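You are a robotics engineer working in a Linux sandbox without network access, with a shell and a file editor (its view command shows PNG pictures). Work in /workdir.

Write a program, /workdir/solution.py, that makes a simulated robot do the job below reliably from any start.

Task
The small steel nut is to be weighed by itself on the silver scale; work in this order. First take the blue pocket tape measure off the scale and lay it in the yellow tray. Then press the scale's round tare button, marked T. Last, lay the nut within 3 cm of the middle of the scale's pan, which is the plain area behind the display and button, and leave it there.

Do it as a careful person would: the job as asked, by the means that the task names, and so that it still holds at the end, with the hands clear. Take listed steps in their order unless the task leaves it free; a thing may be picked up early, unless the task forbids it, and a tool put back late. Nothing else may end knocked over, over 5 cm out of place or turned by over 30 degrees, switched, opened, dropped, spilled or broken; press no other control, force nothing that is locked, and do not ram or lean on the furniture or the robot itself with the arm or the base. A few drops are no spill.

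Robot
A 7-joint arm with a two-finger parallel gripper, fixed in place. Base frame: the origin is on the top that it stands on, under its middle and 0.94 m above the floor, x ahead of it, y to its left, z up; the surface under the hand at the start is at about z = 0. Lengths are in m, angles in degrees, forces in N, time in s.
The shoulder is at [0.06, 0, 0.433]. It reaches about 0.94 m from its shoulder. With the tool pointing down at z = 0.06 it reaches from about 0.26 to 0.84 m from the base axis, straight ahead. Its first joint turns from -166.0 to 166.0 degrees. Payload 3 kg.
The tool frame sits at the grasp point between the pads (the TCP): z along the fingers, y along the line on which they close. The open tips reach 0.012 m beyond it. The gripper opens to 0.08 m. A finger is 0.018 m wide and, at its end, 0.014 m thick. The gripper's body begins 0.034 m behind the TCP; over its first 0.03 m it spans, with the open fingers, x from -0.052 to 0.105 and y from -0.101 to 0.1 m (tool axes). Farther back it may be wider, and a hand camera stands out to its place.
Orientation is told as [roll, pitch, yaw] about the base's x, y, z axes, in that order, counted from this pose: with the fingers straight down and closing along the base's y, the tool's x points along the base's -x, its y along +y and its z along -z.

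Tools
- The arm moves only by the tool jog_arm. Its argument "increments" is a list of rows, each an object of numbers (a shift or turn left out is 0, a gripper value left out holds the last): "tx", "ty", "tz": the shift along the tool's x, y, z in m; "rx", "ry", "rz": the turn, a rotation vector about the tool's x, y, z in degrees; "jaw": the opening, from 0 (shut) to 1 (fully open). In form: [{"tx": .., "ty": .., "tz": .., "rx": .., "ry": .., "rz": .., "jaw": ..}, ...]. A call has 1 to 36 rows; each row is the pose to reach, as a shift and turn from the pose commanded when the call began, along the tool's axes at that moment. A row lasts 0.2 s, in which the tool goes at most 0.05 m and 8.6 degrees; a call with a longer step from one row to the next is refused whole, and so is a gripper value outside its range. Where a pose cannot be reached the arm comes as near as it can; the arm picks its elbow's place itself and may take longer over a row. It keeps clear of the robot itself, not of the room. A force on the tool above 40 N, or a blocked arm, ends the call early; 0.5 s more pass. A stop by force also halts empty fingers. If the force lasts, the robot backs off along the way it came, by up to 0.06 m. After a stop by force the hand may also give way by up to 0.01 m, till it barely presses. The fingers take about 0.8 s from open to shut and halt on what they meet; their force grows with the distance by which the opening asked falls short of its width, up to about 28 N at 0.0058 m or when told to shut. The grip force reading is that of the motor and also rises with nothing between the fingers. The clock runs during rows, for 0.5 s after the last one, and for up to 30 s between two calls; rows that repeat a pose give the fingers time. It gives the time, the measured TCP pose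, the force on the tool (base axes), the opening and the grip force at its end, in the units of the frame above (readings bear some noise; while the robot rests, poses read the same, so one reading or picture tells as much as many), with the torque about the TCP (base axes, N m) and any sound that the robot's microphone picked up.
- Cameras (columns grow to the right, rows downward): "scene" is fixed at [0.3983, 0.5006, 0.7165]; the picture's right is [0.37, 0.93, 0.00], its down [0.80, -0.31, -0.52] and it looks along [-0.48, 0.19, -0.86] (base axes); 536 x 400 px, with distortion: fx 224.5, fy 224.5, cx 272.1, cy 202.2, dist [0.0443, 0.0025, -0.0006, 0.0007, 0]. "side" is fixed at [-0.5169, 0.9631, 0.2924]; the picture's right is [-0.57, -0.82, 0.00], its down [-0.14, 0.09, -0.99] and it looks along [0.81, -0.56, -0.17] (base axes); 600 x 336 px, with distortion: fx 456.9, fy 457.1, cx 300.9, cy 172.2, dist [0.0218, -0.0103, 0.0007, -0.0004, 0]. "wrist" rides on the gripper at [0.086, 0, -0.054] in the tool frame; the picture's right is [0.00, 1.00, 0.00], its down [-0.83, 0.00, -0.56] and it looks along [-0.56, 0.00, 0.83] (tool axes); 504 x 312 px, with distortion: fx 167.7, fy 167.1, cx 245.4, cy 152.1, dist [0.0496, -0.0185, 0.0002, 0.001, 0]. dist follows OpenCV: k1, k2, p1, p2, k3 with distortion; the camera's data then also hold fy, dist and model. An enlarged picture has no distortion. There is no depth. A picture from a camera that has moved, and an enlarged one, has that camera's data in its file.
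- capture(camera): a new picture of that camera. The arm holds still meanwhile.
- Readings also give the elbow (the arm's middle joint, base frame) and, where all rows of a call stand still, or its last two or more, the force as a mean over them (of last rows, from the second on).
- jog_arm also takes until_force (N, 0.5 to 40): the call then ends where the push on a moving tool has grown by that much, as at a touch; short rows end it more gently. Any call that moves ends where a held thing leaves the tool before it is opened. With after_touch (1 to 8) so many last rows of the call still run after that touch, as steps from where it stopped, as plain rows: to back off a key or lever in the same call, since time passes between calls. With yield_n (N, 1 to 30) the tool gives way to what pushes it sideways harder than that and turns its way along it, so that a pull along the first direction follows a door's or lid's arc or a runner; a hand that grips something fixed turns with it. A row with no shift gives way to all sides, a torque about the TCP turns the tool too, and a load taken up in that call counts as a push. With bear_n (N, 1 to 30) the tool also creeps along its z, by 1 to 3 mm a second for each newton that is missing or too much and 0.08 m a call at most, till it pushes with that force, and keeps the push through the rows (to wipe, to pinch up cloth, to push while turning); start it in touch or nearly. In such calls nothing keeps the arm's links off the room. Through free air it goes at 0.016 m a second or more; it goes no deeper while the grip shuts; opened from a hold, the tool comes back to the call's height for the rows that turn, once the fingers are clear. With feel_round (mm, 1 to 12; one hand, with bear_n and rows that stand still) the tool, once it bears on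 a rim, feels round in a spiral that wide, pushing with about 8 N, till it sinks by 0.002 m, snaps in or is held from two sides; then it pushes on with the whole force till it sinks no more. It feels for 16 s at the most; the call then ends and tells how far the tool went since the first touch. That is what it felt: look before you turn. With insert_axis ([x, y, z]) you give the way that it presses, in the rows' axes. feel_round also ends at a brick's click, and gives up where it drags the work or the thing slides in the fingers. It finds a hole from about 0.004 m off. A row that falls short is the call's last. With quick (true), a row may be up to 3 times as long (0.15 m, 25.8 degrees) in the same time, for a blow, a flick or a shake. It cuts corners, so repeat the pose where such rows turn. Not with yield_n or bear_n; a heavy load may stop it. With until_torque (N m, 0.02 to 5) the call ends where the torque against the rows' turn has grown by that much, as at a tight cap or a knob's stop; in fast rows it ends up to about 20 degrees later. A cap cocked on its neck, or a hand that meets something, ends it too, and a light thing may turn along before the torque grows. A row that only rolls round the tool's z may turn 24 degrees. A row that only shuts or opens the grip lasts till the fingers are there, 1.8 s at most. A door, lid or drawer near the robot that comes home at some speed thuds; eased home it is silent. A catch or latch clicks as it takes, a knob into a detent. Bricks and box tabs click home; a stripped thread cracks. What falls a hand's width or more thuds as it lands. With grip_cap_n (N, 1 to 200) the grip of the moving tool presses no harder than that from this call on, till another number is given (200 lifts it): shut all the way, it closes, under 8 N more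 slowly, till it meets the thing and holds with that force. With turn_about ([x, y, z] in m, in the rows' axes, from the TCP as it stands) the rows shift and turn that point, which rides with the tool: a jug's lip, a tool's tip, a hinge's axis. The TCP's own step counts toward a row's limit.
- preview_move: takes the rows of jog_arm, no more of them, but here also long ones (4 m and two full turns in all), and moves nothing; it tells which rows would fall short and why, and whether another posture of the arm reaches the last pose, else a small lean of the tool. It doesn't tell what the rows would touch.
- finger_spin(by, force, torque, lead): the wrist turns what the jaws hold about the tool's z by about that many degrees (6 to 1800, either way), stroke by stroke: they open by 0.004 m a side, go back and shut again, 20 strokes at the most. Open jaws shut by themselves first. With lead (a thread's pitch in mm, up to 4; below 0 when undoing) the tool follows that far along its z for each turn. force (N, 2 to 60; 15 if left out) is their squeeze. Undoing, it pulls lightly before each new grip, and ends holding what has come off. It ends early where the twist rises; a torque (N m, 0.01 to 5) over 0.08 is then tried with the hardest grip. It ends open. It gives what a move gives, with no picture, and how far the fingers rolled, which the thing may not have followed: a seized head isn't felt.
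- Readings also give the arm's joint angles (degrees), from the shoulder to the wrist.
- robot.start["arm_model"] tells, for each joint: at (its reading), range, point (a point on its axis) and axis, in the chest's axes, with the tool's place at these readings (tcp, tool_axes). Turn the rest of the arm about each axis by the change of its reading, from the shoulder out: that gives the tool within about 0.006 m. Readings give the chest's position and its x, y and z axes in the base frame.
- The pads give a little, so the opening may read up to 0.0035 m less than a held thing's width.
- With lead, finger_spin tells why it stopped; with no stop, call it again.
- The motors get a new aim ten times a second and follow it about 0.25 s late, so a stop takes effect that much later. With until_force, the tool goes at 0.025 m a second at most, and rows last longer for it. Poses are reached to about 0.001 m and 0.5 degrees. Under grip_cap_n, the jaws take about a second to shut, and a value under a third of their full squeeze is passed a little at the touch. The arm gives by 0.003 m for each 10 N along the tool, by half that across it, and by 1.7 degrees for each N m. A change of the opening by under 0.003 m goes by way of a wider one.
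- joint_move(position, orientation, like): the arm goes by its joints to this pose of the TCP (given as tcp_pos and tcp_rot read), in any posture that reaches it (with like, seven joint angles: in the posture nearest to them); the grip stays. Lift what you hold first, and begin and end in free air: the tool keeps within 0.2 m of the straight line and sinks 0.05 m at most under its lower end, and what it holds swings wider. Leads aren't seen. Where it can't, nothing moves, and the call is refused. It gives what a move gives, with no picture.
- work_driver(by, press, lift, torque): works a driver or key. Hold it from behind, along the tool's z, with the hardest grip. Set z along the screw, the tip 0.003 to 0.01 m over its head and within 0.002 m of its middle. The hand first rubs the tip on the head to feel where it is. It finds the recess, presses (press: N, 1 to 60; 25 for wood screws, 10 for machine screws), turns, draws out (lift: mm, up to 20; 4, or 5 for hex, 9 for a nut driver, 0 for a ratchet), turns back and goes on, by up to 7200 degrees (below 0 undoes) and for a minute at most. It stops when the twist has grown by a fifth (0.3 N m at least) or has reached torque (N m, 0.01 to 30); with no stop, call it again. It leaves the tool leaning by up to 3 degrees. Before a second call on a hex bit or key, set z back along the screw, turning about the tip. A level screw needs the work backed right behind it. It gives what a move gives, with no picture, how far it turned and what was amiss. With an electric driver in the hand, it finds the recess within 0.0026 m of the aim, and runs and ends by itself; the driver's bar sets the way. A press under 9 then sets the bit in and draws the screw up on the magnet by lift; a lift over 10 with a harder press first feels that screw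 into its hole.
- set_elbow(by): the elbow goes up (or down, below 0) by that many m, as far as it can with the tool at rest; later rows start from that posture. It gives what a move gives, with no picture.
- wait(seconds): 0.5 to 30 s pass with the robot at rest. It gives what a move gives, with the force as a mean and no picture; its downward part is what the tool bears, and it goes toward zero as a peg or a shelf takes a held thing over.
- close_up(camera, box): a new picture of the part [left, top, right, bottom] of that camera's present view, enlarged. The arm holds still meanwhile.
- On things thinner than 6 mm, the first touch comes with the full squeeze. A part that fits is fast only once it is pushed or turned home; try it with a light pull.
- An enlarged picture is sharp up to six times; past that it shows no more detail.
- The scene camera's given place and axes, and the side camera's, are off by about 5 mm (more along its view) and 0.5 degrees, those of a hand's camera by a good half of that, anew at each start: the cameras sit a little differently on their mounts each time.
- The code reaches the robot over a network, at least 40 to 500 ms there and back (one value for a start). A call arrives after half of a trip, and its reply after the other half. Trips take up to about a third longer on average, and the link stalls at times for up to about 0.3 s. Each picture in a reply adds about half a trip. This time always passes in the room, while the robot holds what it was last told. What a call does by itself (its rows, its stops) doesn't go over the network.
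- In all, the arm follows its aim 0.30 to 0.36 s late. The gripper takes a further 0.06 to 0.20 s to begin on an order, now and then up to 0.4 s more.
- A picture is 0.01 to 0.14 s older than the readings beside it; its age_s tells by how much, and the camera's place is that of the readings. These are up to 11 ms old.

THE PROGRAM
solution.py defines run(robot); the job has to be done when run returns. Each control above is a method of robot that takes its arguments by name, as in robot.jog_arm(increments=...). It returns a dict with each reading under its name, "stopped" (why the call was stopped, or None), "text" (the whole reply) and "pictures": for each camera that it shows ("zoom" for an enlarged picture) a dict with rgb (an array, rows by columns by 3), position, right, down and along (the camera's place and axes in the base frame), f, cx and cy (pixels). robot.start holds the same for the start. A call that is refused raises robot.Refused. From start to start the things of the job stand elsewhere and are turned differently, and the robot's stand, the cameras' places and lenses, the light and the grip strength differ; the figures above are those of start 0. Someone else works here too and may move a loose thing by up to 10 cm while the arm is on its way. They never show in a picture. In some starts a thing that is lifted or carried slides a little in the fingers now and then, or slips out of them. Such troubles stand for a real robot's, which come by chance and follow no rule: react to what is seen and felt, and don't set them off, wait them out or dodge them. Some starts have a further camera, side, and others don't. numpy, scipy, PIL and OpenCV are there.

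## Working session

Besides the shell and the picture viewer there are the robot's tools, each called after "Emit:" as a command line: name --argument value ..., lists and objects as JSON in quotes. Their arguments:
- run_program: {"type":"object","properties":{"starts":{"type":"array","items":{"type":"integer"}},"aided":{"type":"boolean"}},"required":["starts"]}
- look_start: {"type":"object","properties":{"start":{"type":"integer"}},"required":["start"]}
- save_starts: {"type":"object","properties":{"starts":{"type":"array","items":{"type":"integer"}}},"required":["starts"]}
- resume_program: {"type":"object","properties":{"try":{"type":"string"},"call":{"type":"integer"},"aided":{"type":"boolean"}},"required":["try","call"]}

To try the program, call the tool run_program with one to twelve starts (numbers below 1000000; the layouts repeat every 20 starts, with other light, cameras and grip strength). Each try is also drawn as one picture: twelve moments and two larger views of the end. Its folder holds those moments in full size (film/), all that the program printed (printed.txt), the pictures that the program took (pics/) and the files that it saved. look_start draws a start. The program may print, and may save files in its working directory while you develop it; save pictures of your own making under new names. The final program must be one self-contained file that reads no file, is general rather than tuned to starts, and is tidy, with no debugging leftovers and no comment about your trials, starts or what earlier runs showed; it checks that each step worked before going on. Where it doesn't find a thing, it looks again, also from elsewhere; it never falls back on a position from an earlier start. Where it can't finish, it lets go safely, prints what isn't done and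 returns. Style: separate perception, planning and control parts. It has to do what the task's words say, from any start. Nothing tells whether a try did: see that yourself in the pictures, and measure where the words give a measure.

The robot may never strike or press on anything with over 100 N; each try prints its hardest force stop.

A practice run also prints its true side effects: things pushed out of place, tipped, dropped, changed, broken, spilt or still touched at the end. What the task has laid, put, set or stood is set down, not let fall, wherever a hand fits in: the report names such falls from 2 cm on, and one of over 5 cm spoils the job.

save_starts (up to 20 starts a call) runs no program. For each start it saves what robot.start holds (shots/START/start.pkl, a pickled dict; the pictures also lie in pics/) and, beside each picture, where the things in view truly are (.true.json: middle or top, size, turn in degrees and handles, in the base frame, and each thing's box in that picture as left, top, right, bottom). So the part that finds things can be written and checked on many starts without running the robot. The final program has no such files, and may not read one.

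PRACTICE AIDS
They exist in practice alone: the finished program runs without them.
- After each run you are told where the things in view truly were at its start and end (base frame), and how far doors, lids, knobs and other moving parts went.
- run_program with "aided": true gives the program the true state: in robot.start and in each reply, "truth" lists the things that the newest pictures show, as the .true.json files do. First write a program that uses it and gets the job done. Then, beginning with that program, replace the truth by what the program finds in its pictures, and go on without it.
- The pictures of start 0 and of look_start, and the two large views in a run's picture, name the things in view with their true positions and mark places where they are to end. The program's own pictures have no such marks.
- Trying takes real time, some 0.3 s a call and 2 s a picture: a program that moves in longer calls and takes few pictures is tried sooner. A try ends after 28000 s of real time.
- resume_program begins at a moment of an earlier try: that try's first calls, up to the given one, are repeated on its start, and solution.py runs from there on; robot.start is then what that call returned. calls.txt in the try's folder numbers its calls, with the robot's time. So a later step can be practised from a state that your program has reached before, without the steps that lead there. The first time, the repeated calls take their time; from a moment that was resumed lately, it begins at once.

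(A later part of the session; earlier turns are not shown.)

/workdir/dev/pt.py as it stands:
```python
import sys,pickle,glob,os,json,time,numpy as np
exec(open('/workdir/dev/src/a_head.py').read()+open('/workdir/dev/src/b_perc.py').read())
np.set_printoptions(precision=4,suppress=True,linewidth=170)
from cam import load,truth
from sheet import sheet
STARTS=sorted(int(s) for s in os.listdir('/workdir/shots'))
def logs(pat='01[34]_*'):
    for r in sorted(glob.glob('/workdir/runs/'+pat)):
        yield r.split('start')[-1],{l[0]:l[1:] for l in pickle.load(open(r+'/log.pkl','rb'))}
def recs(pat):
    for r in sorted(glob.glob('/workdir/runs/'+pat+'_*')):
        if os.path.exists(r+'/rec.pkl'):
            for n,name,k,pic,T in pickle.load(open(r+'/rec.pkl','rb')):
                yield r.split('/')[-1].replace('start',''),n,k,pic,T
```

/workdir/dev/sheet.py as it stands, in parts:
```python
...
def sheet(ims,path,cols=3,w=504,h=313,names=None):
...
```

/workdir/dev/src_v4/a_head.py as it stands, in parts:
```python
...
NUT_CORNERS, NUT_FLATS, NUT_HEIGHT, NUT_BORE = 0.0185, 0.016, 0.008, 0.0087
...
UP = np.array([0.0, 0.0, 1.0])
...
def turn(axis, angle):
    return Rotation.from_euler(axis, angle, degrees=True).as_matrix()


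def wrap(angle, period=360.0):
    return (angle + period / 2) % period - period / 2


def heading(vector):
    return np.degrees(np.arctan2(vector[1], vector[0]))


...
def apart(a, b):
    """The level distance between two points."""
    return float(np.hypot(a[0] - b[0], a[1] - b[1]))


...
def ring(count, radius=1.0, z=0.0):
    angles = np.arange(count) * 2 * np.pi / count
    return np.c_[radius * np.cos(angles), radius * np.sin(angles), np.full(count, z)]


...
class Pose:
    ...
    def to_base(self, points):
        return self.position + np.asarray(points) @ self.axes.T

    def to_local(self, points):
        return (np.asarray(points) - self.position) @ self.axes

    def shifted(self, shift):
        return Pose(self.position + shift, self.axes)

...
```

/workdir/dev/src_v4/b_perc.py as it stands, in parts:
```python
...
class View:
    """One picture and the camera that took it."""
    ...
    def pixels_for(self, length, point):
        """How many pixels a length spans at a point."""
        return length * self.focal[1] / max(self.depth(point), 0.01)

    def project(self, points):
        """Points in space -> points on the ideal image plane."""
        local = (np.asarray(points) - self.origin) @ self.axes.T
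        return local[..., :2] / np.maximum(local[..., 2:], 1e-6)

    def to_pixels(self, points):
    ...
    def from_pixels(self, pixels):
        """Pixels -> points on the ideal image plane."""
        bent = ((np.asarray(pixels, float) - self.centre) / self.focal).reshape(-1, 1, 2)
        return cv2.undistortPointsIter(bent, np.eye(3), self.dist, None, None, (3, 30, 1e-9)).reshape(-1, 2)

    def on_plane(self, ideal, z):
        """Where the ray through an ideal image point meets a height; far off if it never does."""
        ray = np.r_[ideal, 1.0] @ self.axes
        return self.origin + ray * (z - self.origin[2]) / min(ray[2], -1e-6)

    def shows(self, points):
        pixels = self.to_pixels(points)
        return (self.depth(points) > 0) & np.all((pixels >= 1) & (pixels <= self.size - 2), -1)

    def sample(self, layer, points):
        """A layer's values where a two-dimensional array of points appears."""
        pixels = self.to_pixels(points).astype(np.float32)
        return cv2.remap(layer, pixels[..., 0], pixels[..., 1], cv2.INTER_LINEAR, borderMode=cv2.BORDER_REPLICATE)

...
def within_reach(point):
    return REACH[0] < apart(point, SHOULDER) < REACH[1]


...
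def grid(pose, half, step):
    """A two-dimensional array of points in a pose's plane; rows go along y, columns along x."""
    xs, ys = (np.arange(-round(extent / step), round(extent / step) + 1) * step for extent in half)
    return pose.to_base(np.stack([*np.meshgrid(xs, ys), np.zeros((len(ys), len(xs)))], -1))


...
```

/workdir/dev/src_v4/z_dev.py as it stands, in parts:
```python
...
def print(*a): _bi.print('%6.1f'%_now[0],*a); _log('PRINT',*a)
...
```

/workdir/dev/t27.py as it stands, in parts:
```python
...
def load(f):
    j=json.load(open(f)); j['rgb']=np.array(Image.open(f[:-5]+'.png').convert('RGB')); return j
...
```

```bash
cd /workdir && for s in 500 503 515; do echo == $s; grep "TRUE NUT\|PICK\|HOOK" runs/044_start$s/log.txt | cut -c1-130 | sed "s/'name': 'nut', //; s/'size': \[[^]]*\], //"; done; grep -n -B9 "TOPPLE" runs/044_start500/log.txt | cut -c1-170; grep -A7 "PICK" runs/044_start503/log.txt | head -9 | cut -c1-170
```

```text
== 500
 117.4 TRUE NUT {'centre': [0.161, 0.657, 0.004], 'yaw': -135.0, 'tilt': 0, 'foot_to
 129.6 PICK gap 0.0175
 147.5 TRUE NUT {'centre': [0.17, 0.606, 0.008], 'yaw': -90.0, 'tilt': 90, 'foot_top
 147.5 TRUE NUT {'centre': [0.17, 0.606, 0.008], 'yaw': -90.0, 'tilt': 90, 'foot_top
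 178.8 PICK gap 0.0172
 193.0 TRUE NUT {'centre': [0.232, 0.649, 0.008], 'yaw': 135.0, 'tilt': 90, 'foot_to
 227.4 PICK gap 0.0172
 240.2 TRUE NUT {'centre': [0.348, 0.71, 0.026], 'yaw': -100.0, 'tilt': 90, 'foot_to
 277.1 TRUE NUT {'centre': [0.34, 0.711, 0.026], 'yaw': -100.0, 'tilt': 90, 'foot_to
== 503
 106.0 TRUE NUT {'centre': [0.232, 0.588, 0.004], 'yaw': -134.0, 'tilt': 0, 'foot_to
 118.5 PICK gap 0.0175
 135.8 TRUE NUT {'centre': [0.23, 0.538, 0.004], 'yaw': -37.0, 'tilt': 180, 'foot_to
 146.6 PICK gap 0.0174
 163.6 TRUE NUT {'centre': [0.237, 0.538, 0.004], 'yaw': -174.0, 'tilt': 0, 'foot_to
 174.4 PICK gap 0.0173
 191.9 TRUE NUT {'centre': [0.229, 0.536, 0.004], 'yaw': -31.0, 'tilt': 180, 'foot_t
 204.5 PICK gap 0.0175
 221.9 TRUE NUT {'centre': [0.24, 0.536, 0.004], 'yaw': -171.0, 'tilt': 0, 'foot_top
 232.2 PICK gap 0.0171
 250.1 TRUE NUT {'centre': [0.232, 0.536, 0.004], 'yaw': -29.0, 'tilt': 180, 'foot_t
 261.3 PICK gap 0.0173
 278.4 TRUE NUT {'centre': [0.237, 0.537, 0.004], 'yaw': -151.0, 'tilt': 0, 'foot_to
 289.2 PICK gap 0.0174
 306.2 TRUE NUT {'centre': [0.24, 0.537, 0.004], 'yaw': -55.0, 'tilt': 180, 'foot_to
 316.7 PICK gap 0.0174
== 515
 148.8 TRUE NUT {'centre': [0.197, 0.551, 0.004], 'yaw': -134.0, 'tilt': 0, 'foot_to
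 159.4 PICK gap 0.0174
 174.5 TRUE NUT {'centre': [0.214, 0.496, 0.004], 'yaw': -117.0, 'tilt': 180, 'foot_
 185.5 PICK gap 0.0175
 200.2 TRUE NUT {'centre': [0.2, 0.5, 0.004], 'yaw': -99.0, 'tilt': 0, 'foot_top_z':
 212.2 PICK gap 0.0177
 226.9 TRUE NUT {'centre': [0.208, 0.499, 0.004], 'yaw': -99.0, 'tilt': 180, 'foot_t
 238.4 PICK gap 0.0174
 253.3 TRUE NUT {'centre': [0.2, 0.501, 0.004], 'yaw': -101.0, 'tilt': 0, 'foot_top_
 264.9 PICK gap 0.0175
 279.9 TRUE NUT {'centre': [0.199, 0.5, 0.004], 'yaw': -93.0, 'tilt': 180, 'foot_top
 291.6 PICK gap 0.0177
 307.9 TRUE NUT {'centre': [0.185, 0.497, 0.008], 'yaw': -81.0, 'tilt': 90, 'foot_to
 307.9 TRUE NUT {'centre': [0.185, 0.497, 0.008], 'yaw': -81.0, 'tilt': 90, 'foot_to
 339.3 PICK gap 0.0175
 353.8 TRUE NUT {'centre': [0.259, 0.552, 0.008], 'yaw': 141.0, 'tilt': 90, 'foot_to
 386.1 PICK gap 0.0
 399.1 TRUE NUT {'centre': [0.259, 0.552, 0.008], 'yaw': 141.0, 'tilt': 90, 'foot_to
 438.6 TRUE NUT {'centre': [0.259, 0.552, 0.008], 'yaw': 141.0, 'tilt': 90, 'foot_to
196- 262.5 153 capture {'camera': 'wrist'}
197- 264.6 154 jog_arm 1 {} {'jaw': 0.0} [0.3519, 0.7024, 0.1079] [0.1, -0.2, -172.2] F [0.08, 0.12, -0.11] gap 0.0001   
198- 267.0 155 jog_arm 8 {}  [0.3679, 0.707, 0.0611] [-0.1, -0.1, 170.2] F [0.39, 0.28, -0.21] gap 0.0001   
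199- 270.7 156 jog_arm 14 {'until_force': 3}  [0.3709, 0.7053, 0.0432] [-0.1, -0.1, 170.2] F [0.14, -0.14, -0.07] gap 0.0001   
200- 273.1 157 jog_arm 8 {'until_force': 4}  [0.3527, 0.7092, 0.0416] [-0.1, -0.1, 169.7] F [-0.14, 0.07, -0.14] gap 0.0001   
201- 275.2 158 jog_arm 6 {}  [0.3523, 0.7098, 0.1106] [0.1, 0.3, 169.6] F [-0.15, -0.03, 0.39] gap 0.0001   
202- 277.1 159 jog_arm 1 {} {'jaw': 1.0} [0.3523, 0.7098, 0.1104] [0.1, 0.3, 169.6] F [0.12, -0.28, -0.06] gap 0.0804   
203- 277.1 160 capture {'camera': 'wrist'}
204- 277.1 TRUE NUT {'name': 'nut', 'centre': [0.34, 0.711, 0.026], 'size': [0.019, 0.016, 0.008], 'yaw': -100.0, 'tilt': 90, 'foot_top_z': [0.014, 0.038]}
205: 277.1 PRINT TOPPLE 90 0.008052110201764547 0.008062257748298501
 118.5 PICK gap 0.0175
 122.5 87 jog_arm 16 {}  [0.2421, 0.5372, 0.0704] [0.6, 52.0, 173.5] F [0.7, -0.17, -0.23] gap 0.0175   
 128.2 88 jog_arm 25 {'until_force': 3}  [0.2407, 0.5361, 0.0269] [0.6, 52.0, 173.5] F [0.0, 0.23, -0.2] gap 0.0175   
 129.4 89 jog_arm 1 {} {'jaw': 0.42500000000000004} [0.2407, 0.5361, 0.0269] [0.6, 52.0, 173.5] F [0.02, 0.25, -0.08] gap 0.0343   
 131.3 90 jog_arm 6 {}  [0.2417, 0.5362, 0.0889] [0.6, 52.0, 173.5] F [0.13, 0.02, 0.37] gap 0.0343   
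 134.9 91 jog_arm 14 {}  [0.2422, 0.5362, 0.0904] [0.0, -0.2, 93.7] F [0.05, 0.42, 0.57] gap 0.0343   
 135.8 92 jog_arm 1 {} {'jaw': 0.42500000000000004} [0.242, 0.5362, 0.0903] [0.0, -0.2, 93.7] F [-0.06, 0.03, 0.11] gap 0.0343   
 135.8 93 capture {'camera': 'wrist'}
--
```

```bash
cd /workdir/dev && cat > u2.py <<'E'
from pt import *
HEXAGON = ring(6, NUT_CORNERS / 2)
NUT_BODY = np.vstack([HEXAGON + side * UP * NUT_HEIGHT / 2 for side in (-1, 1)])
NUT_TOP_FLAT = NUT_BODY[NUT_BODY[:, 1] > 0.4 * NUT_FLATS]
P=dict(body=-0.4,top=0.15,bore=-0.8,face=-0.4,margin=0.0015,step=0.0004,half=0.016)
def on_edge(point, yaw):
    return Pose(np.array(point), turn("z", yaw) @ turn("x", 90))
def standing_match(view, middle, reach=0.0024, yaws=range(0,180,6)):
    step=P['step']
    sight = (middle - view.origin) / np.linalg.norm(middle - view.origin)
    screen = Pose(middle, Rotation.align_vectors([sight], [UP])[0].as_matrix())
    light = view.sample(view.light, grid(screen, np.full(2, 0.014 + reach), step))
    n=round(0.014/step)
    best=(-1,None)
    for yaw in yaws:
        nut=on_edge(middle,yaw)
        bore=ring(16,NUT_BORE/2,-np.sign(sight@nut.axes[:,2])*NUT_HEIGHT/2)
        sketch=np.zeros((2*n+1,)*2,np.float32)
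        for points,shade in ((NUT_BODY,P['body']),(bore,P['bore']),(NUT_TOP_FLAT,P['top'])):
            hull=cv2.convexHull(np.int32(np.round(screen.to_local(nut.to_base(points))[:,:2]/step+n)))
            cv2.fillConvexPoly(sketch,hull,shade)
        k=2*round(P['margin']/step)+1
        mask=cv2.dilate(np.uint8(sketch!=0),cv2.getStructuringElement(cv2.MORPH_ELLIPSE,(k,k)))
        m=np.nan_to_num(cv2.matchTemplate(light,cv2.GaussianBlur(sketch,(0,0),1),cv2.TM_CCOEFF_NORMED,mask=mask),nan=0,posinf=0,neginf=0)
        _,s,_,at=cv2.minMaxLoc(m)
        if s>best[0]: best=(s,nut.shifted(screen.axes[:,:2]@((np.array(at)-(len(m)-1)/2)*step)))
    return best
def data(pats):
    for pat in pats:
        for tag,n,k,pic,T in recs(pat):
            t=T.get('nut')
            if not t or k['camera']!='wrist' or not 80<t.get('tilt',0)<100: continue
            c=np.array(t['centre']); v=View(pic)
            if v.shows(c+ring(8,0.013)).all() and v.pixels_for(0.016,c)>10: yield tag,n,v,c,t
if __name__=='__main__':
    ims=[];names=[]
    for tag,n,v,c,t in data(('044','020','021','023','024')):
        px=v.pixels_for(0.016,c)
        if px<40: continue
        t0=time.time(); s,p=standing_match(v,c,0.006); dt=time.time()-t0
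        q=v.on_plane(v.project(p.position),c[2])
        p0=v.to_pixels(c); r=v.pixels_for(0.025,c)
        im=v.rgb.astype(np.uint8).copy()
        for u in v.to_pixels(p.to_base(NUT_BODY)): cv2.circle(im,tuple(np.int32(u)),2,(255,0,0),-1)
        M=np.float32([[r/95,0,p0[0]-r],[0,r/95,p0[1]-r]])
        ims.append(cv2.warpAffine(im,M,(190,190),flags=cv2.WARP_INVERSE_MAP|cv2.INTER_CUBIC)); names.append(f'{tag[4:]} {s:.2f} {wrap(p.yaw-t["yaw"],180):.0f}d {apart(q,c)*1000:.1f}mm')
    print(len(ims),dt)
    sheet(ims[:48],'v/u2.png',cols=8,w=190,h=190,names=names)
E
python u2.py
```

```text
35 0.13715386390686035
```

View /workdir/dev/v/u2.png

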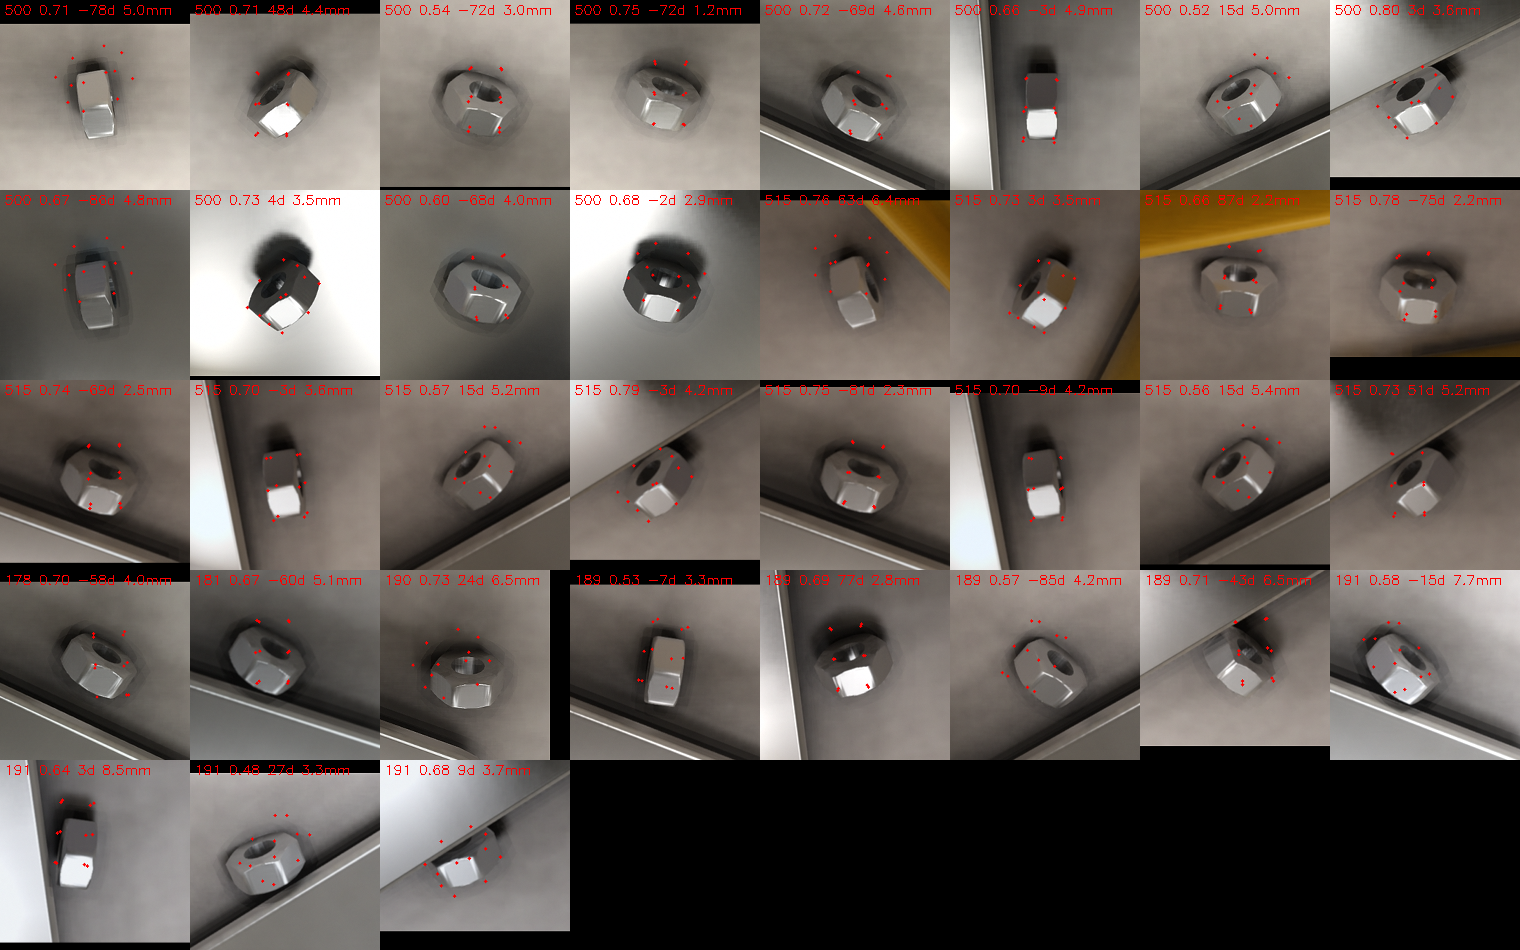

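```bash
cd /workdir/dev && cat > u3.py <<'E'
from pt import *
P=dict(step=0.0004,blur=1.0,cap=0.03,tb=1.0,corner=0.0090,dy=6)
def on_edge(point, yaw):
    return Pose(np.array(point), turn("z", yaw) @ turn("x", 90))
def edge_directions(light,cap):
    down,right=np.gradient(cv2.GaussianBlur(light,(0,0),P['blur']))
    slope=right+1j*down
    doubled=slope**2/(np.abs(slope)**2+cap**2)
    return np.dstack([doubled.real,doubled.imag]).astype(np.float32)
def facets(sight):
    """sight in the nut's frame"""
    near=-np.sign(sight[2])*NUT_HEIGHT/2
    front,back=ring(6,P['corner'],near),ring(6,P['corner'],-near)
    sides=[np.vstack([front[[k-1,k]],back[[k,k-1]]]) for k in range(6)]
    return [s for s in sides if s.mean(0)@sight<0]+[front,ring(16,NUT_BORE/2,near)]
def standing_match(view, middle, reach=0.0024):
    step=P['step']
    sight = (middle - view.origin) / np.linalg.norm(middle - view.origin)
    screen = Pose(middle, Rotation.align_vectors([sight], [UP])[0].as_matrix())
    edges = edge_directions(view.sample(view.light, grid(screen, np.full(2, 0.012 + reach), step)),P['cap'])
    n=round(0.012/step)
    best=(-1,None)
    for yaw in range(0,180,P['dy']):
        nut=on_edge(middle,yaw)
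        sketch=np.zeros((2*n+1,)*2,np.uint8)
        for shade,points in zip((60,120,180,240,30,210) ,facets(sight@nut.axes)):
            cv2.fillConvexPoly(sketch,np.int32(16*(screen.to_local(nut.to_base(points))[:,:2]/step+n)),shade,cv2.LINE_AA,4)
        sketch=sketch.astype(np.float32)
        model=edge_directions(sketch,P.get('tcap',8))
        m=cv2.matchTemplate(edges,model,cv2.TM_CCORR)/np.linalg.norm(model,axis=-1).sum()
        _,s,_,at=cv2.minMaxLoc(m)
        if s>best[0]: best=(s,nut.shifted(screen.axes[:,:2]@((np.array(at)-(len(m)-1)/2)*step)))
    return best
def data(pats):
    for pat in pats:
        for tag,n,k,pic,T in recs(pat):
            t=T.get('nut')
            if not t or k['camera']!='wrist' or not 80<t.get('tilt',0)<100: continue
            c=np.array(t['centre']); v=View(pic)
            if v.shows(c+ring(8,0.013)).all() and v.pixels_for(0.016,c)>10: yield tag,n,v,c,t
def show(D,path,reach=0.025):
    ims=[];names=[]
    for tag,n,v,c,t in D:
        t0=time.time(); s,p=standing_match(v,c+[0.005,0.005,-0.004],reach); dt=time.time()-t0
        q=v.on_plane(v.project(p.position),c[2])
        p0=v.to_pixels(c); r=v.pixels_for(0.025,c)
        im=v.rgb.astype(np.uint8).copy()
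        for f in facets(np.array([0,-1,1.]))+facets(np.array([0,1,1.])):
            if len(f)==4:
                for u in v.to_pixels(p.to_base(f)): cv2.circle(im,tuple(np.int32(u)),2,(255,0,0),-1)
        M=np.float32([[r/95,0,p0[0]-r],[0,r/95,p0[1]-r]])
        ims.append(cv2.warpAffine(im,M,(190,190),flags=cv2.WARP_INVERSE_MAP|cv2.INTER_CUBIC)); names.append(f'{tag[4:]} {s:.2f} {wrap(p.yaw-t["yaw"],180):.0f}d {apart(q,c)*1000:.1f}mm')
    print(len(ims),dt)
    sheet(ims[:48],path,cols=8,w=190,h=190,names=names)
if __name__=='__main__':
    D=[d for d in data(('044','020','021','023','024')) if d[2].pixels_for(0.016,d[3])>40]
    show(D,'v/u3.png')
E
python u3.py
```

```text
35 0.14753484725952148
```

View /workdir/dev/v/u3.png

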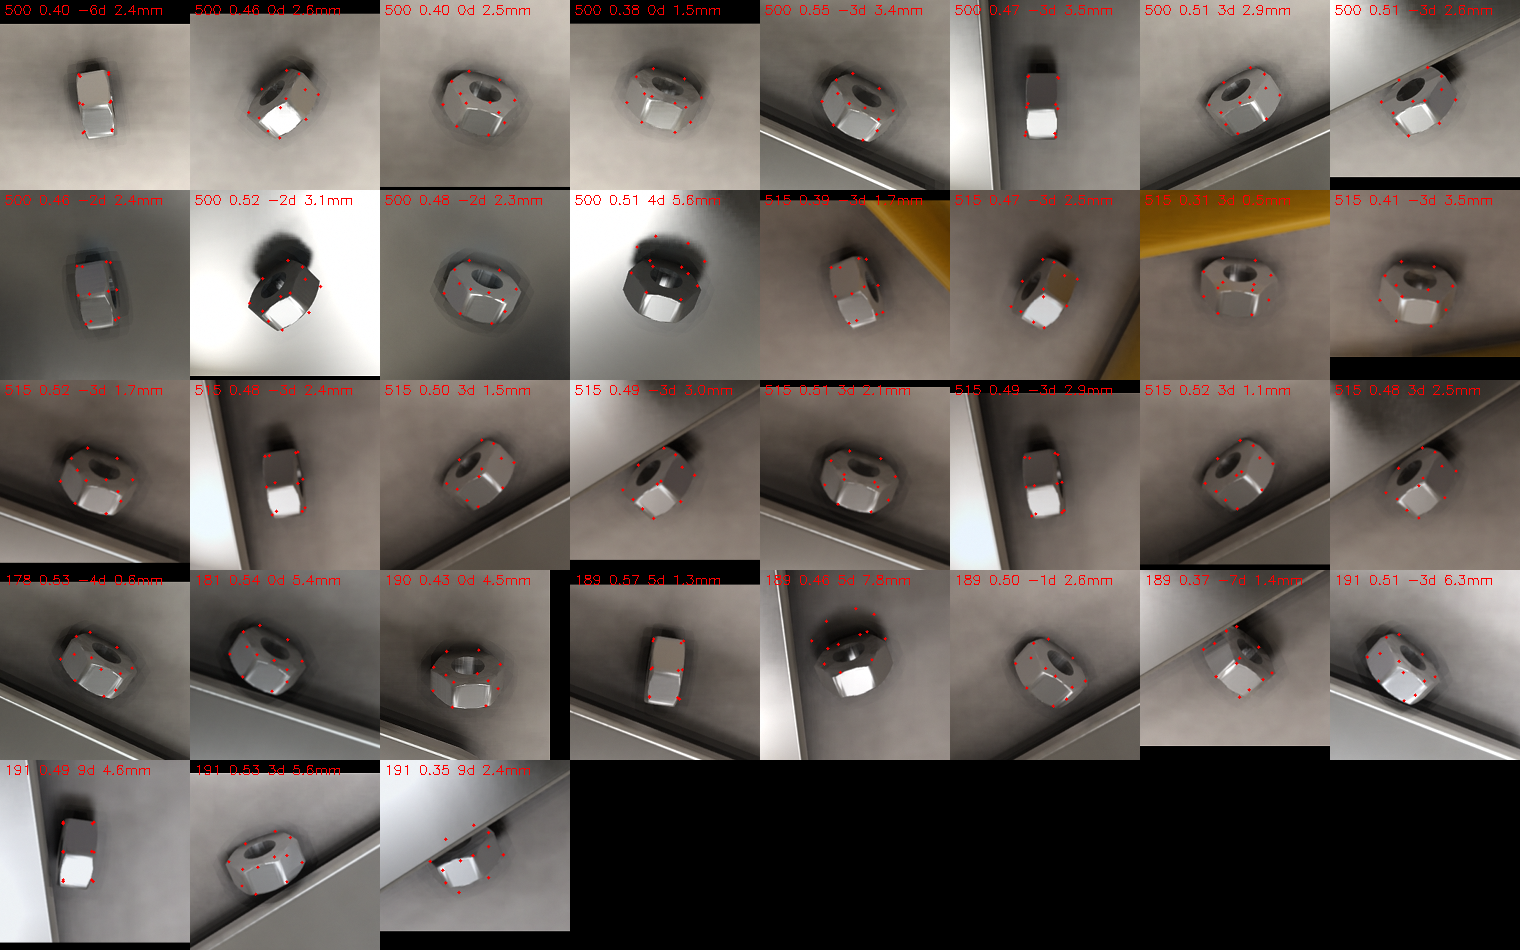

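```bash
cd /workdir/dev && nproc && cat > u4.py <<'E'
from u3 import *
import random
from multiprocessing import Pool
random.seed(1); rng=np.random.default_rng(0)
def crop(v,middle,half):
    sight = (middle - v.origin) / np.linalg.norm(middle - v.origin)
    screen = Pose(middle, Rotation.align_vectors([sight], [UP])[0].as_matrix())
    return screen
POS=[];NEG=[];ROUGH=[]
for pat in ('044','020','021','022','023','024','037'):
    for tag,n,k,pic,T in recs(pat):
        t=T.get('nut')
        if not t or k['camera']!='wrist': continue
        v=View(pic); c=np.array(t['centre']); standing=80<t.get('tilt',0)<100
        pic=dict(pic,rgb=np.asarray(pic['rgb'],np.uint8))
        if 'box' not in k:
            if standing and v.shows(c+ring(8,0.013)).all(): ROUGH.append((tag,n,pic,c,t,T))
            continue
        mid=v.on_plane(v.from_pixels(v.size/2)[0],0.008)
        if not within_reach(mid) or v.pixels_for(0.016,mid)<35: continue
        seen=v.shows(c+ring(8,0.013))
        if standing:
            if seen.all(): POS.append((tag,n,pic,c,t))
        elif rng.random()<(0.25 if seen.any() else 0.8): NEG.append((tag,n,pic,mid,'flat' if seen.any() else 'none'))
print(len(POS),len(NEG),len(ROUGH))
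pickle.dump((POS,NEG,ROUGH),open('stand.pkl','wb'))
E
python u4.py; cat > u5.py <<'E'
from u3 import *
from multiprocessing import Pool
cv2.setNumThreads(1)
POS,NEG,ROUGH=pickle.load(open('stand.pkl','rb'))
def fp(i):
    tag,n,pic,c,t=POS[i]; v=View(pic); s,p=standing_match(v,c+[0.005,0.005,-0.004],0.025)
    return s,wrap(p.yaw-t['yaw'],180),apart(v.on_plane(v.project(p.position),c[2]),c)*1000
def fn(i):
    tag,n,pic,c,kind=NEG[i]; v=View(pic); s,p=standing_match(v,c,0.025); return s,p
if __name__=='__main__':
    with Pool(4) as pool: a=np.array(pool.map(fp,range(len(POS)))); b=pool.map(fn,range(len(NEG)))
    print(np.sort(a[:,0]).round(2))
    for kind in ('flat','none'): print(kind,np.percentile([x[0] for x,m in zip(b,NEG) if m[4]==kind],[50,75,90,97,100]))
    ims=[];names=[]
    for kind in ('flat','none'):
      for (s,p),m in sorted([z for z in zip(b,NEG) if z[1][4]==kind],key=lambda z:-z[0][0])[:(8 if kind=='flat' else 64):(1 if kind=='flat' else 4)]:
        v=View(m[2]); p0=v.to_pixels(p.position); r=v.pixels_for(0.025,p.position)
        M=np.float32([[r/95,0,p0[0]-r],[0,r/95,p0[1]-r]])
        ims.append(cv2.warpAffine(v.rgb.astype(np.uint8),M,(190,190),flags=cv2.WARP_INVERSE_MAP|cv2.INTER_CUBIC)); names.append(f'{m[0]} {s:.2f}')
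    sheet(ims,'v/u5.png',cols=8,w=190,h=190,names=names)
E
time python u5.py
```

```text
2
35 696 82
[0.31 0.35 0.37 0.38 0.39 0.4  0.4  0.41 0.43 0.46 0.46 0.46 0.47 0.47 0.48 0.48 0.48 0.49 0.49 0.49 0.5  0.5  0.51 0.51 0.51 0.51 0.51 0.52 0.52 0.52 0.53 0.53 0.54
 0.55 0.57]
flat [0.3611 0.3794 0.3952 0.4131 0.4187]
none [0.2837 0.3842 0.4209 0.4423 0.4607]
real	1m6.354s
user	1m51.891s
sys	0m3.171s
```

View /workdir/dev/v/u5.png

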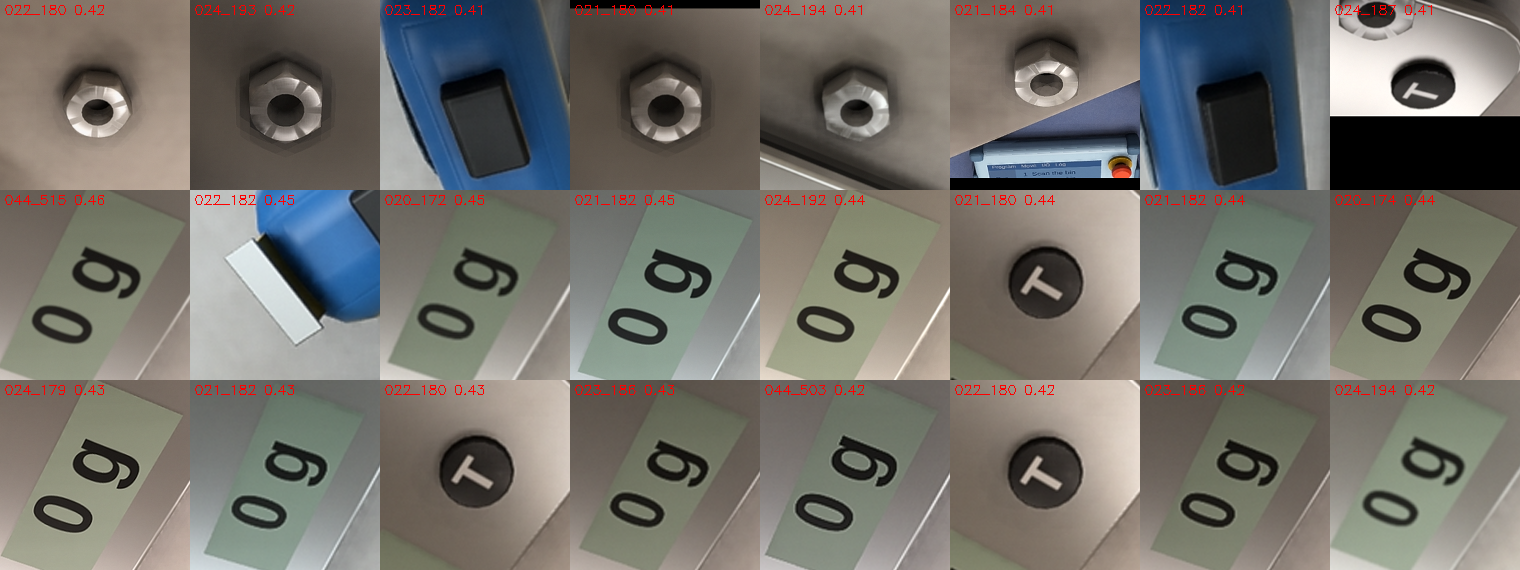

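```bash
cd /workdir/dev && cat > u6.py <<'E'
from u3 import *
from multiprocessing import Pool
cv2.setNumThreads(1)
POS,NEG,ROUGH=pickle.load(open('stand.pkl','rb'))
def fn(i):
    tag,n,pic,c,kind=NEG[i]; v=View(pic); s,p=standing_match(v,c,0.025); return s,p.position
if __name__=='__main__':
    with Pool(2) as pool: b=pool.map(fn,range(len(NEG)))
    order=np.argsort([-x[0] for x in b])
    pick=list(order[:60:2])+list(order[60:400:6])
    hard=[(NEG[i][0],NEG[i][1],NEG[i][2],b[i][1],NEG[i][4]) for i in pick]
    pickle.dump((POS,hard),open('hard.pkl','wb')); print(len(hard),sum(h[4]=='flat' for h in hard))
E
python u6.py; cat > u7.py <<'E'
from pt import *
from multiprocessing import Pool
cv2.setNumThreads(1)
POS,NEG=pickle.load(open('hard.pkl','rb'))
BASE=dict(step=0.0004,blur=1.0,cap=0.03,tcap=8,corner=0.009,thick=0.008,dy=6,harm=0,normed=0,chamfer=0,bore=NUT_BORE)
def on_edge(point, yaw):
    return Pose(np.array(point), turn("z", yaw) @ turn("x", 90))
def edge_directions(light,cap,P):
    down,right=np.gradient(cv2.GaussianBlur(light,(0,0),P['blur']))
    slope=right+1j*down
    w=np.abs(slope)**2/(np.abs(slope)**2+cap**2); a=np.angle(slope)
    ch=[w*f(k*a)*g for k,g in ((2,1),(4,P['harm'])) if g for f in (np.cos,np.sin)]
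    return np.dstack(ch).astype(np.float32),w
def facets(sight,P):
    near=-np.sign(sight[2])*P['thick']/2
    if P['chamfer']:
        c=ring(6,P['corner']); sides=[]
        for k in range(6):
            m=(c[k-1]+c[k])/2
            e=near-np.sign(near)*P['chamfer']
            sides.append(np.array([c[k-1]+UP*e,m+UP*near,c[k]+UP*e,c[k]-UP*e,m-UP*near,c[k-1]-UP*e]))
        face=ring(24,0.0079,near)
        return [s for s in sides if s.mean(0)@sight<0]+[face,ring(16,P['bore']/2,near)]
    front,back=ring(6,P['corner'],near),ring(6,P['corner'],-near)
    sides=[np.vstack([front[[k-1,k]],back[[k,k-1]]]) for k in range(6)]
    return [s for s in sides if s.mean(0)@sight<0]+[front,ring(16,P['bore']/2,near)]
def standing_match(view, middle, reach, P):
    step=P['step']
    sight = (middle - view.origin) / np.linalg.norm(middle - view.origin)
    screen = Pose(middle, Rotation.align_vectors([sight], [UP])[0].as_matrix())
    edges,_ = edge_directions(view.sample(view.light, grid(screen, np.full(2, 0.012 + reach), step)),P['cap'],P)
    n=round(0.012/step)
    best=(-1,None)
    for yaw in range(0,180,P['dy']):
        nut=on_edge(middle,yaw)
        sketch=np.zeros((2*n+1,)*2,np.uint8)
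        for shade,points in zip((60,120,180,240,30,210) ,facets(sight@nut.axes,P)):
            cv2.fillConvexPoly(sketch,np.int32(16*(screen.to_local(nut.to_base(points))[:,:2]/step+n)),shade,cv2.LINE_AA,4)
        model,w=edge_directions(sketch.astype(np.float32),P['tcap'],P)
        m=cv2.matchTemplate(edges,model,cv2.TM_CCORR_NORMED) if P['normed'] else cv2.matchTemplate(edges,model,cv2.TM_CCORR)/w.sum()/(1+P['harm']**2)
        _,s,_,at=cv2.minMaxLoc(m)
        if s>best[0]: best=(s,nut.shifted(screen.axes[:,:2]@((np.array(at)-(len(m)-1)/2)*step)))
    return best
VP=[View(p[2]) for p in POS]; VN=[View(p[2]) for p in NEG]
def ev(ch):
    P=dict(BASE,**ch); a=[];b=[]
    for v,(tag,n,pic,c,t) in zip(VP,POS):
        s,p=standing_match(v,c,0.012,P); a.append((s,abs(wrap(p.yaw-t['yaw'],180)),apart(v.on_plane(v.project(p.position),c[2]),c)*1000))
    for v,m in zip(VN,NEG): b.append(standing_match(v,m[3],0.008,P)[0])
    a=np.array(a); b=np.array(b); fl=np.array([m[4]=='flat' for m in NEG])
    return f"{ch} pos {np.percentile(a[:,0],[0,10,50]).round(2)} none {b[~fl].max():.2f} flat {b[fl].max():.2f} pass {(a[:,0]>b.max()).mean():.2f} ratio {np.percentile(a[:,0],15)/b.max():.2f} yaw {a[:,1].max():.0f} pos {a[:,2].mean():.2f}"
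if __name__=='__main__':
    with Pool(2) as pool:
        for r in pool.imap(ev,eval(sys.argv[1])): print(r,flush=True)
E
time python u7.py "[{},dict(cap=0.01),dict(cap=0.005),dict(harm=1),dict(harm=1,cap=0.01),dict(normed=1),dict(normed=1,cap=0.01),dict(normed=1,cap=0.01,harm=1),dict(cap=0.01,chamfer=0.0006),dict(cap=0.01,harm=1,chamfer=0.0006),dict(cap=0.01,step=0.00025),dict(cap=0.01,step=0.00025,harm=1),dict(cap=0.01,thick=0.0074),dict(cap=0.01,corner=0.0093),dict(cap=0.01,tcap=3),dict(cap=0.01,tcap=15)]"
```

```text
87 23
{} pos [0.31 0.39 0.51] none 0.47 flat 0.42 pass 0.71 ratio 0.86 yaw 15 pos 2.93
{'cap': 0.01} pos [0.43 0.48 0.59] none 0.50 flat 0.48 pass 0.83 ratio 0.99 yaw 15 pos 2.64
{'cap': 0.005} pos [0.46 0.49 0.61] none 0.51 flat 0.51 pass 0.83 ratio 0.99 yaw 15 pos 2.66
{'harm': 1} pos [0.22 0.31 0.43] none 0.38 flat 0.38 pass 0.71 ratio 0.86 yaw 15 pos 2.78
{'harm': 1, 'cap': 0.01} pos [0.3  0.37 0.5 ] none 0.42 flat 0.47 pass 0.63 ratio 0.84 yaw 15 pos 2.57
{'normed': 1} pos [0.34 0.37 0.46] none 0.48 flat 0.38 pass 0.37 ratio 0.82 yaw 9 pos 2.67
{'normed': 1, 'cap': 0.01} pos [0.28 0.34 0.41] none 0.46 flat 0.35 pass 0.09 ratio 0.77 yaw 9 pos 2.71
{'normed': 1, 'cap': 0.01, 'harm': 1} pos [0.23 0.26 0.33] none 0.37 flat 0.27 pass 0.14 ratio 0.76 yaw 84 pos 2.68
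{'cap': 0.01, 'chamfer': 0.0006} pos [0.4  0.47 0.59] none 0.51 flat 0.50 pass 0.74 ratio 0.95 yaw 11 pos 2.86
{'cap': 0.01, 'harm': 1, 'chamfer': 0.0006} pos [0.27 0.37 0.49] none 0.43 flat 0.44 pass 0.69 ratio 0.85 yaw 12 pos 3.08
{'cap': 0.01, 'step': 0.00025} pos [0.36 0.49 0.6 ] none 0.51 flat 0.49 pass 0.86 ratio 1.01 yaw 15 pos 2.60
{'cap': 0.01, 'step': 0.00025, 'harm': 1} pos [0.25 0.39 0.5 ] none 0.41 flat 0.50 pass 0.54 ratio 0.83 yaw 15 pos 2.78
{'cap': 0.01, 'thick': 0.0074} pos [0.43 0.47 0.57] none 0.50 flat 0.48 pass 0.83 ratio 0.97 yaw 25 pos 3.04
{'cap': 0.01, 'corner': 0.0093} pos [0.42 0.48 0.59] none 0.52 flat 0.47 pass 0.80 ratio 0.98 yaw 15 pos 2.68
{'cap': 0.01, 'tcap': 3} pos [0.4  0.45 0.57] none 0.48 flat 0.45 pass 0.83 ratio 0.98 yaw 9 pos 2.66
{'cap': 0.01, 'tcap': 15} pos [0.44 0.5  0.6 ] none 0.52 flat 0.51 pass 0.83 ratio 0.97 yaw 15 pos 2.87
real	1m43.085s
user	3m4.318s
sys	0m0.831s
```

```bash
cd /workdir/dev && cat > u8.py <<'E'
from u7 import *
def match2(view, middle, reach, P):
    step=P['step']
    sight = (middle - view.origin) / np.linalg.norm(middle - view.origin)
    screen = Pose(middle, Rotation.align_vectors([sight], [UP])[0].as_matrix())
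    edges,_ = edge_directions(view.sample(view.light, grid(screen, np.full(2, 0.012 + reach), step)),P['cap'],P)
    n=round(0.012/step)
    best=(-1,None)
    for yaw in range(0,180,P['dy']):
        nut=on_edge(middle,yaw)
        sketch=np.zeros((2*n+1,)*2,np.uint8)
        px=lambda points: np.int32(16*(screen.to_local(nut.to_base(points))[:,:2]/step+n))
        F=facets(sight@nut.axes,P)
        for shade,points in zip((60,120,180,240,30,210) ,F): cv2.fillConvexPoly(sketch,px(points),shade,cv2.LINE_AA,4)
        model,w=edge_directions(sketch.astype(np.float32),P['tcap'],P)
        mode=P['mode']
        if mode=='dir3':
            a=np.arctan2(model[...,1],model[...,0]); z=screen.axes.T@nut.axes[:,2]; a0=2*np.arctan2(z[1],z[0])
            lab=np.int32(((a-a0+np.pi/3)%(2*np.pi))//(2*np.pi/3)); groups=[lab==k for k in range(3)]
        elif mode=='dir2':
            a=np.arctan2(model[...,1],model[...,0]); z=screen.axes.T@nut.axes[:,2]; a0=2*np.arctan2(z[1],z[0])
            lab=np.cos(a-a0)<-0.8; groups=[lab,~lab]
        elif mode=='quad':
            yy,xx=np.mgrid[-n:n+1,-n:n+1]; groups=[((xx>0)==i)&((yy>0)==j) for i in (0,1) for j in (0,1)]
        elif mode=='facets':
            groups=[]
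            for points in F:
                g=np.zeros_like(sketch); cv2.polylines(g,[px(points)],True,1,4,8,4); groups.append(g>0)
        elif mode=='top':
            g=np.zeros_like(sketch); top=max(F[:-2],key=lambda f:f[:,1].mean()); cv2.polylines(g,[px(top)],True,1,4,8,4); groups=[g>0,g==0]
        elif mode=='all': groups=[w>=0]
        ms=np.array([cv2.matchTemplate(edges,(model*g[...,None]).astype(np.float32),cv2.TM_CCORR)/(w*g).sum() for g in groups if (w*g).sum()>0.08*w.sum()])
        m=ms.min(0) if P['agg']=='min' else (ms.min(0)+ms.mean(0))/2
        _,s,_,at=cv2.minMaxLoc(m)
        if s>best[0]: best=(s,nut.shifted(screen.axes[:,:2]@((np.array(at)-(len(m)-1)/2)*step)))
    return best
import u7; u7.standing_match=match2
if __name__=='__main__':
    with Pool(2) as pool:
        for r in pool.imap(ev,eval(sys.argv[1])): print(r,flush=True)
E
time python u8.py "[dict(cap=0.01,mode=m,agg=a,step=s) for s in (0.0003,) for m in ('dir2','dir3','quad','facets','top') for a in ('min','mix')]+[dict(cap=0.01,mode='all',agg='min',step=0.0003,dy=d) for d in (6,4)]"
```

```text
{'cap': 0.01, 'mode': 'dir2', 'agg': 'min', 'step': 0.0003} pos [0.36 0.43 0.53] none 0.43 flat 0.45 pass 0.83 ratio 1.00 yaw 9 pos 2.63
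{'cap': 0.01, 'mode': 'dir2', 'agg': 'mix', 'step': 0.0003} pos [0.37 0.43 0.55] none 0.46 flat 0.47 pass 0.83 ratio 0.99 yaw 9 pos 2.62
{'cap': 0.01, 'mode': 'dir3', 'agg': 'min', 'step': 0.0003} pos [0.2  0.4  0.47] none 0.42 flat 0.42 pass 0.77 ratio 0.96 yaw 81 pos 2.83
{'cap': 0.01, 'mode': 'dir3', 'agg': 'mix', 'step': 0.0003} pos [0.28 0.42 0.52] none 0.44 flat 0.42 pass 0.83 ratio 1.00 yaw 15 pos 2.57
{'cap': 0.01, 'mode': 'quad', 'agg': 'min', 'step': 0.0003} pos [0.31 0.4  0.52] none 0.38 flat 0.40 pass 0.89 ratio 1.04 yaw 9 pos 2.64
{'cap': 0.01, 'mode': 'quad', 'agg': 'mix', 'step': 0.0003} pos [0.36 0.43 0.55] none 0.41 flat 0.42 pass 0.94 ratio 1.14 yaw 9 pos 2.60
{'cap': 0.01, 'mode': 'facets', 'agg': 'min', 'step': 0.0003} pos [0.27 0.34 0.47] none 0.33 flat 0.37 pass 0.86 ratio 1.08 yaw 15 pos 2.79
{'cap': 0.01, 'mode': 'facets', 'agg': 'mix', 'step': 0.0003} pos [0.32 0.4  0.52] none 0.40 flat 0.41 pass 0.86 ratio 1.11 yaw 15 pos 2.73
{'cap': 0.01, 'mode': 'top', 'agg': 'min', 'step': 0.0003} pos [0.36 0.43 0.57] none 0.49 flat 0.45 pass 0.80 ratio 0.98 yaw 15 pos 2.76
{'cap': 0.01, 'mode': 'top', 'agg': 'mix', 'step': 0.0003} pos [0.38 0.47 0.59] none 0.49 flat 0.46 pass 0.83 ratio 0.99 yaw 15 pos 2.57
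{'cap': 0.01, 'mode': 'all', 'agg': 'min', 'step': 0.0003, 'dy': 6} pos [0.39 0.48 0.6 ] none 0.50 flat 0.46 pass 0.89 ratio 1.03 yaw 15 pos 2.61
{'cap': 0.01, 'mode': 'all', 'agg': 'min', 'step': 0.0003, 'dy': 4} pos [0.4  0.49 0.61] none 0.50 flat 0.47 pass 0.89 ratio 1.05 yaw 13 pos 2.63
real	3m41.472s
user	6m9.204s
sys	0m0.920s
```

```bash
cd /workdir/dev && cat > u9.py <<'E'
from pt import *
from multiprocessing import Pool
cv2.setNumThreads(1)
BASE=dict(step=0.0003,blur=1.0,cap=0.01,corner=0.009,dy=6,mix=0.5,thick=1,reach=0.012,nreach=0.008)
def edge_directions(light,P):
    down, right = np.gradient(cv2.GaussianBlur(light, (0, 0), P['blur']))
    slope = right + 1j * down
    doubled = slope ** 2 / (np.abs(slope) ** 2 + P['cap'] ** 2)
    return np.float32(np.dstack([doubled.real, doubled.imag]))
def nut_facets(sight,P):
    near = -np.sign(sight[2]) * NUT_HEIGHT / 2
    front, back = ring(6, P['corner'], near), ring(6, P['corner'], -near)
    flats = [np.array([front[k - 1], front[k], back[k], back[k - 1]]) for k in range(6)]
    return [front, ring(12, NUT_BORE / 2, near), *(flat for flat in flats if flat.mean(0) @ sight < 0)]
def outline_match(edges, corners, half,P):
    model = np.zeros((2 * half + 1, 2 * half + 1, 2), np.float32)
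    for a, b in zip(corners, np.roll(corners, 1, 0)):
        across = 2 * np.radians(heading(b - a) + 90)
        cv2.line(model, *(tuple(map(round, end + half)) for end in (a, b)), (np.cos(across), np.sin(across)),P['thick'])
    return cv2.matchTemplate(edges, model, cv2.TM_CCORR) / (model ** 2).sum()
def standing_match(view, near, reach, P):
    step=P['step']; half=round(0.011/step)
    sight = (near - view.origin) / np.linalg.norm(near - view.origin)
    screen = Pose(near, Rotation.align_vectors([sight], [UP])[0].as_matrix())
    edges = edge_directions(view.sample(view.light, grid(screen, np.full(2, half*step + reach), step)),P)
    fits=[]
    for yaw in range(0,180,P['dy']):
        nut=Pose(near, turn("z", yaw) @ turn("x", 90))
        ms=[outline_match(edges,screen.to_local(nut.to_base(f))[:,:2]/step,half,P) for f in nut_facets(sight@nut.axes,P)]
        m=P['mix']*np.min(ms,0)+(1-P['mix'])*np.mean(ms,0)
        _,s,_,at=cv2.minMaxLoc(m)
        fits.append((s,nut.shifted(screen.axes[:,:2]@((np.array(at)-len(m)//2)*step))))
    return max(fits,key=lambda f:f[0])
if __name__=='__main__':
    import u7; u7.standing_match=standing_match; u7.BASE=BASE
    with Pool(2) as pool:
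        for r in pool.imap(u7.ev,eval(sys.argv[1])): print(r,flush=True)
E
time python u9.py "[{},dict(mix=1),dict(mix=0.25),dict(blur=1.5,cap=0.007),dict(cap=0.005),dict(step=0.0004),dict(step=0.0004,cap=0.007,mix=0.7),dict(thick=2),dict(corner=0.00925),dict(corner=0.0087)]"
```

```text
{} pos [0.34 0.43 0.53] none 0.43 flat 0.45 pass 0.80 ratio 0.99 yaw 9 pos 3.00
{'mix': 1} pos [0.29 0.36 0.47] none 0.34 flat 0.36 pass 0.89 ratio 1.08 yaw 15 pos 2.95
{'mix': 0.25} pos [0.37 0.47 0.56] none 0.47 flat 0.53 pass 0.69 ratio 0.88 yaw 87 pos 3.11
{'blur': 1.5, 'cap': 0.007} pos [0.34 0.44 0.54] none 0.44 flat 0.45 pass 0.86 ratio 1.01 yaw 87 pos 3.07
{'cap': 0.005} pos [0.38 0.45 0.55] none 0.44 flat 0.46 pass 0.86 ratio 1.01 yaw 21 pos 2.89
{'step': 0.0004} pos [0.33 0.44 0.54] none 0.44 flat 0.46 pass 0.86 ratio 1.02 yaw 15 pos 2.97
{'step': 0.0004, 'cap': 0.007, 'mix': 0.7} pos [0.32 0.42 0.52] none 0.41 flat 0.42 pass 0.89 ratio 1.04 yaw 15 pos 2.93
{'thick': 2} pos [0.28 0.38 0.5 ] none 0.39 flat 0.43 pass 0.80 ratio 0.95 yaw 12 pos 2.99
{'corner': 0.00925} pos [0.33 0.44 0.55] none 0.41 flat 0.45 pass 0.86 ratio 1.03 yaw 9 pos 2.88
{'corner': 0.0087} pos [0.31 0.4  0.5 ] none 0.44 flat 0.47 pass 0.71 ratio 0.86 yaw 87 pos 3.09
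real	4m28.775s
user	7m49.996s
sys	0m0.831s
```

```bash
cd /workdir/dev && cat > u10.py <<'E'
from u9 import *
P=dict(BASE,mix=1,corner=0.00925,step=0.0004)
POS,NEG,ROUGH=pickle.load(open('stand.pkl','rb'))
NEG=[m for m in NEG if m[4]=='none']
def fp(i):
    tag,n,pic,c,t=POS[i]; v=View(pic); s,p=standing_match(v,c+[0.01,0.01,-0.004],0.028,P)
    return s,wrap(p.yaw-t['yaw'],180),apart(v.on_plane(v.project(p.position),c[2]),c)*1000
def fn(i):
    tag,n,pic,c,kind=NEG[i]; v=View(pic); return standing_match(v,c,0.028,P)
if __name__=='__main__':
    t0=time.time(); fp(0); fp(1); print('each',(time.time()-t0)/2)
    with Pool(2) as pool: a=np.array(pool.map(fp,range(len(POS)))); b=pool.map(fn,range(len(NEG)))
    print(a[np.argsort(a[:,0])].round(2).T)
    print(len(b),np.percentile([x[0] for x in b],[50,75,90,97,100]))
    ims=[];names=[]
    for (s,p),m in sorted(zip(b,NEG),key=lambda z:-z[0][0])[:96:3]:
        v=View(m[2]); p0=v.to_pixels(p.position); r=v.pixels_for(0.025,p.position)
        M=np.float32([[r/95,0,p0[0]-r],[0,r/95,p0[1]-r]])
        ims.append(cv2.warpAffine(v.rgb.astype(np.uint8),M,(190,190),flags=cv2.WARP_INVERSE_MAP|cv2.INTER_CUBIC)); names.append(f'{m[0]} {s:.2f}')
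    sheet(ims,'v/u10.png',cols=8,w=190,h=190,names=names)
E
time python u10.py
```

```text
each 0.647517204284668
[[  0.25   0.3    0.33   0.34   0.35   0.38   0.38   0.39   0.4    0.4    0.4    0.41   0.41   0.42   0.42   0.42   0.43   0.44   0.46   0.47   0.49   0.49   0.49
    0.5    0.5    0.51   0.51   0.52   0.53   0.54   0.56   0.61   0.62   0.64   0.69]
 [-75.    10.    -3.    -6.     3.     3.    -1.     0.     0.    -1.    -1.    15.   -10.    -3.    -3.    -6.    -3.     3.     9.     3.    -2.     3.     4.
    3.    -3.     0.     3.    -3.     0.     3.     3.    -3.    -3.    -2.    -1.  ]
 [ 15.62   6.49   2.89   4.83   3.3    5.56   3.64   4.35   3.56   1.2    0.42   2.69   0.81   3.18   1.93   1.97   3.74   2.25   2.46   0.74   3.13   6.86   2.11
    3.26   2.8    2.49   0.99   2.36   2.32   2.75   4.74   3.05   2.74   1.92   1.02]]
573 [0.2365 0.3068 0.3602 0.3819 0.4096]
real	3m47.735s
user	6m32.772s
sys	0m2.795s
```

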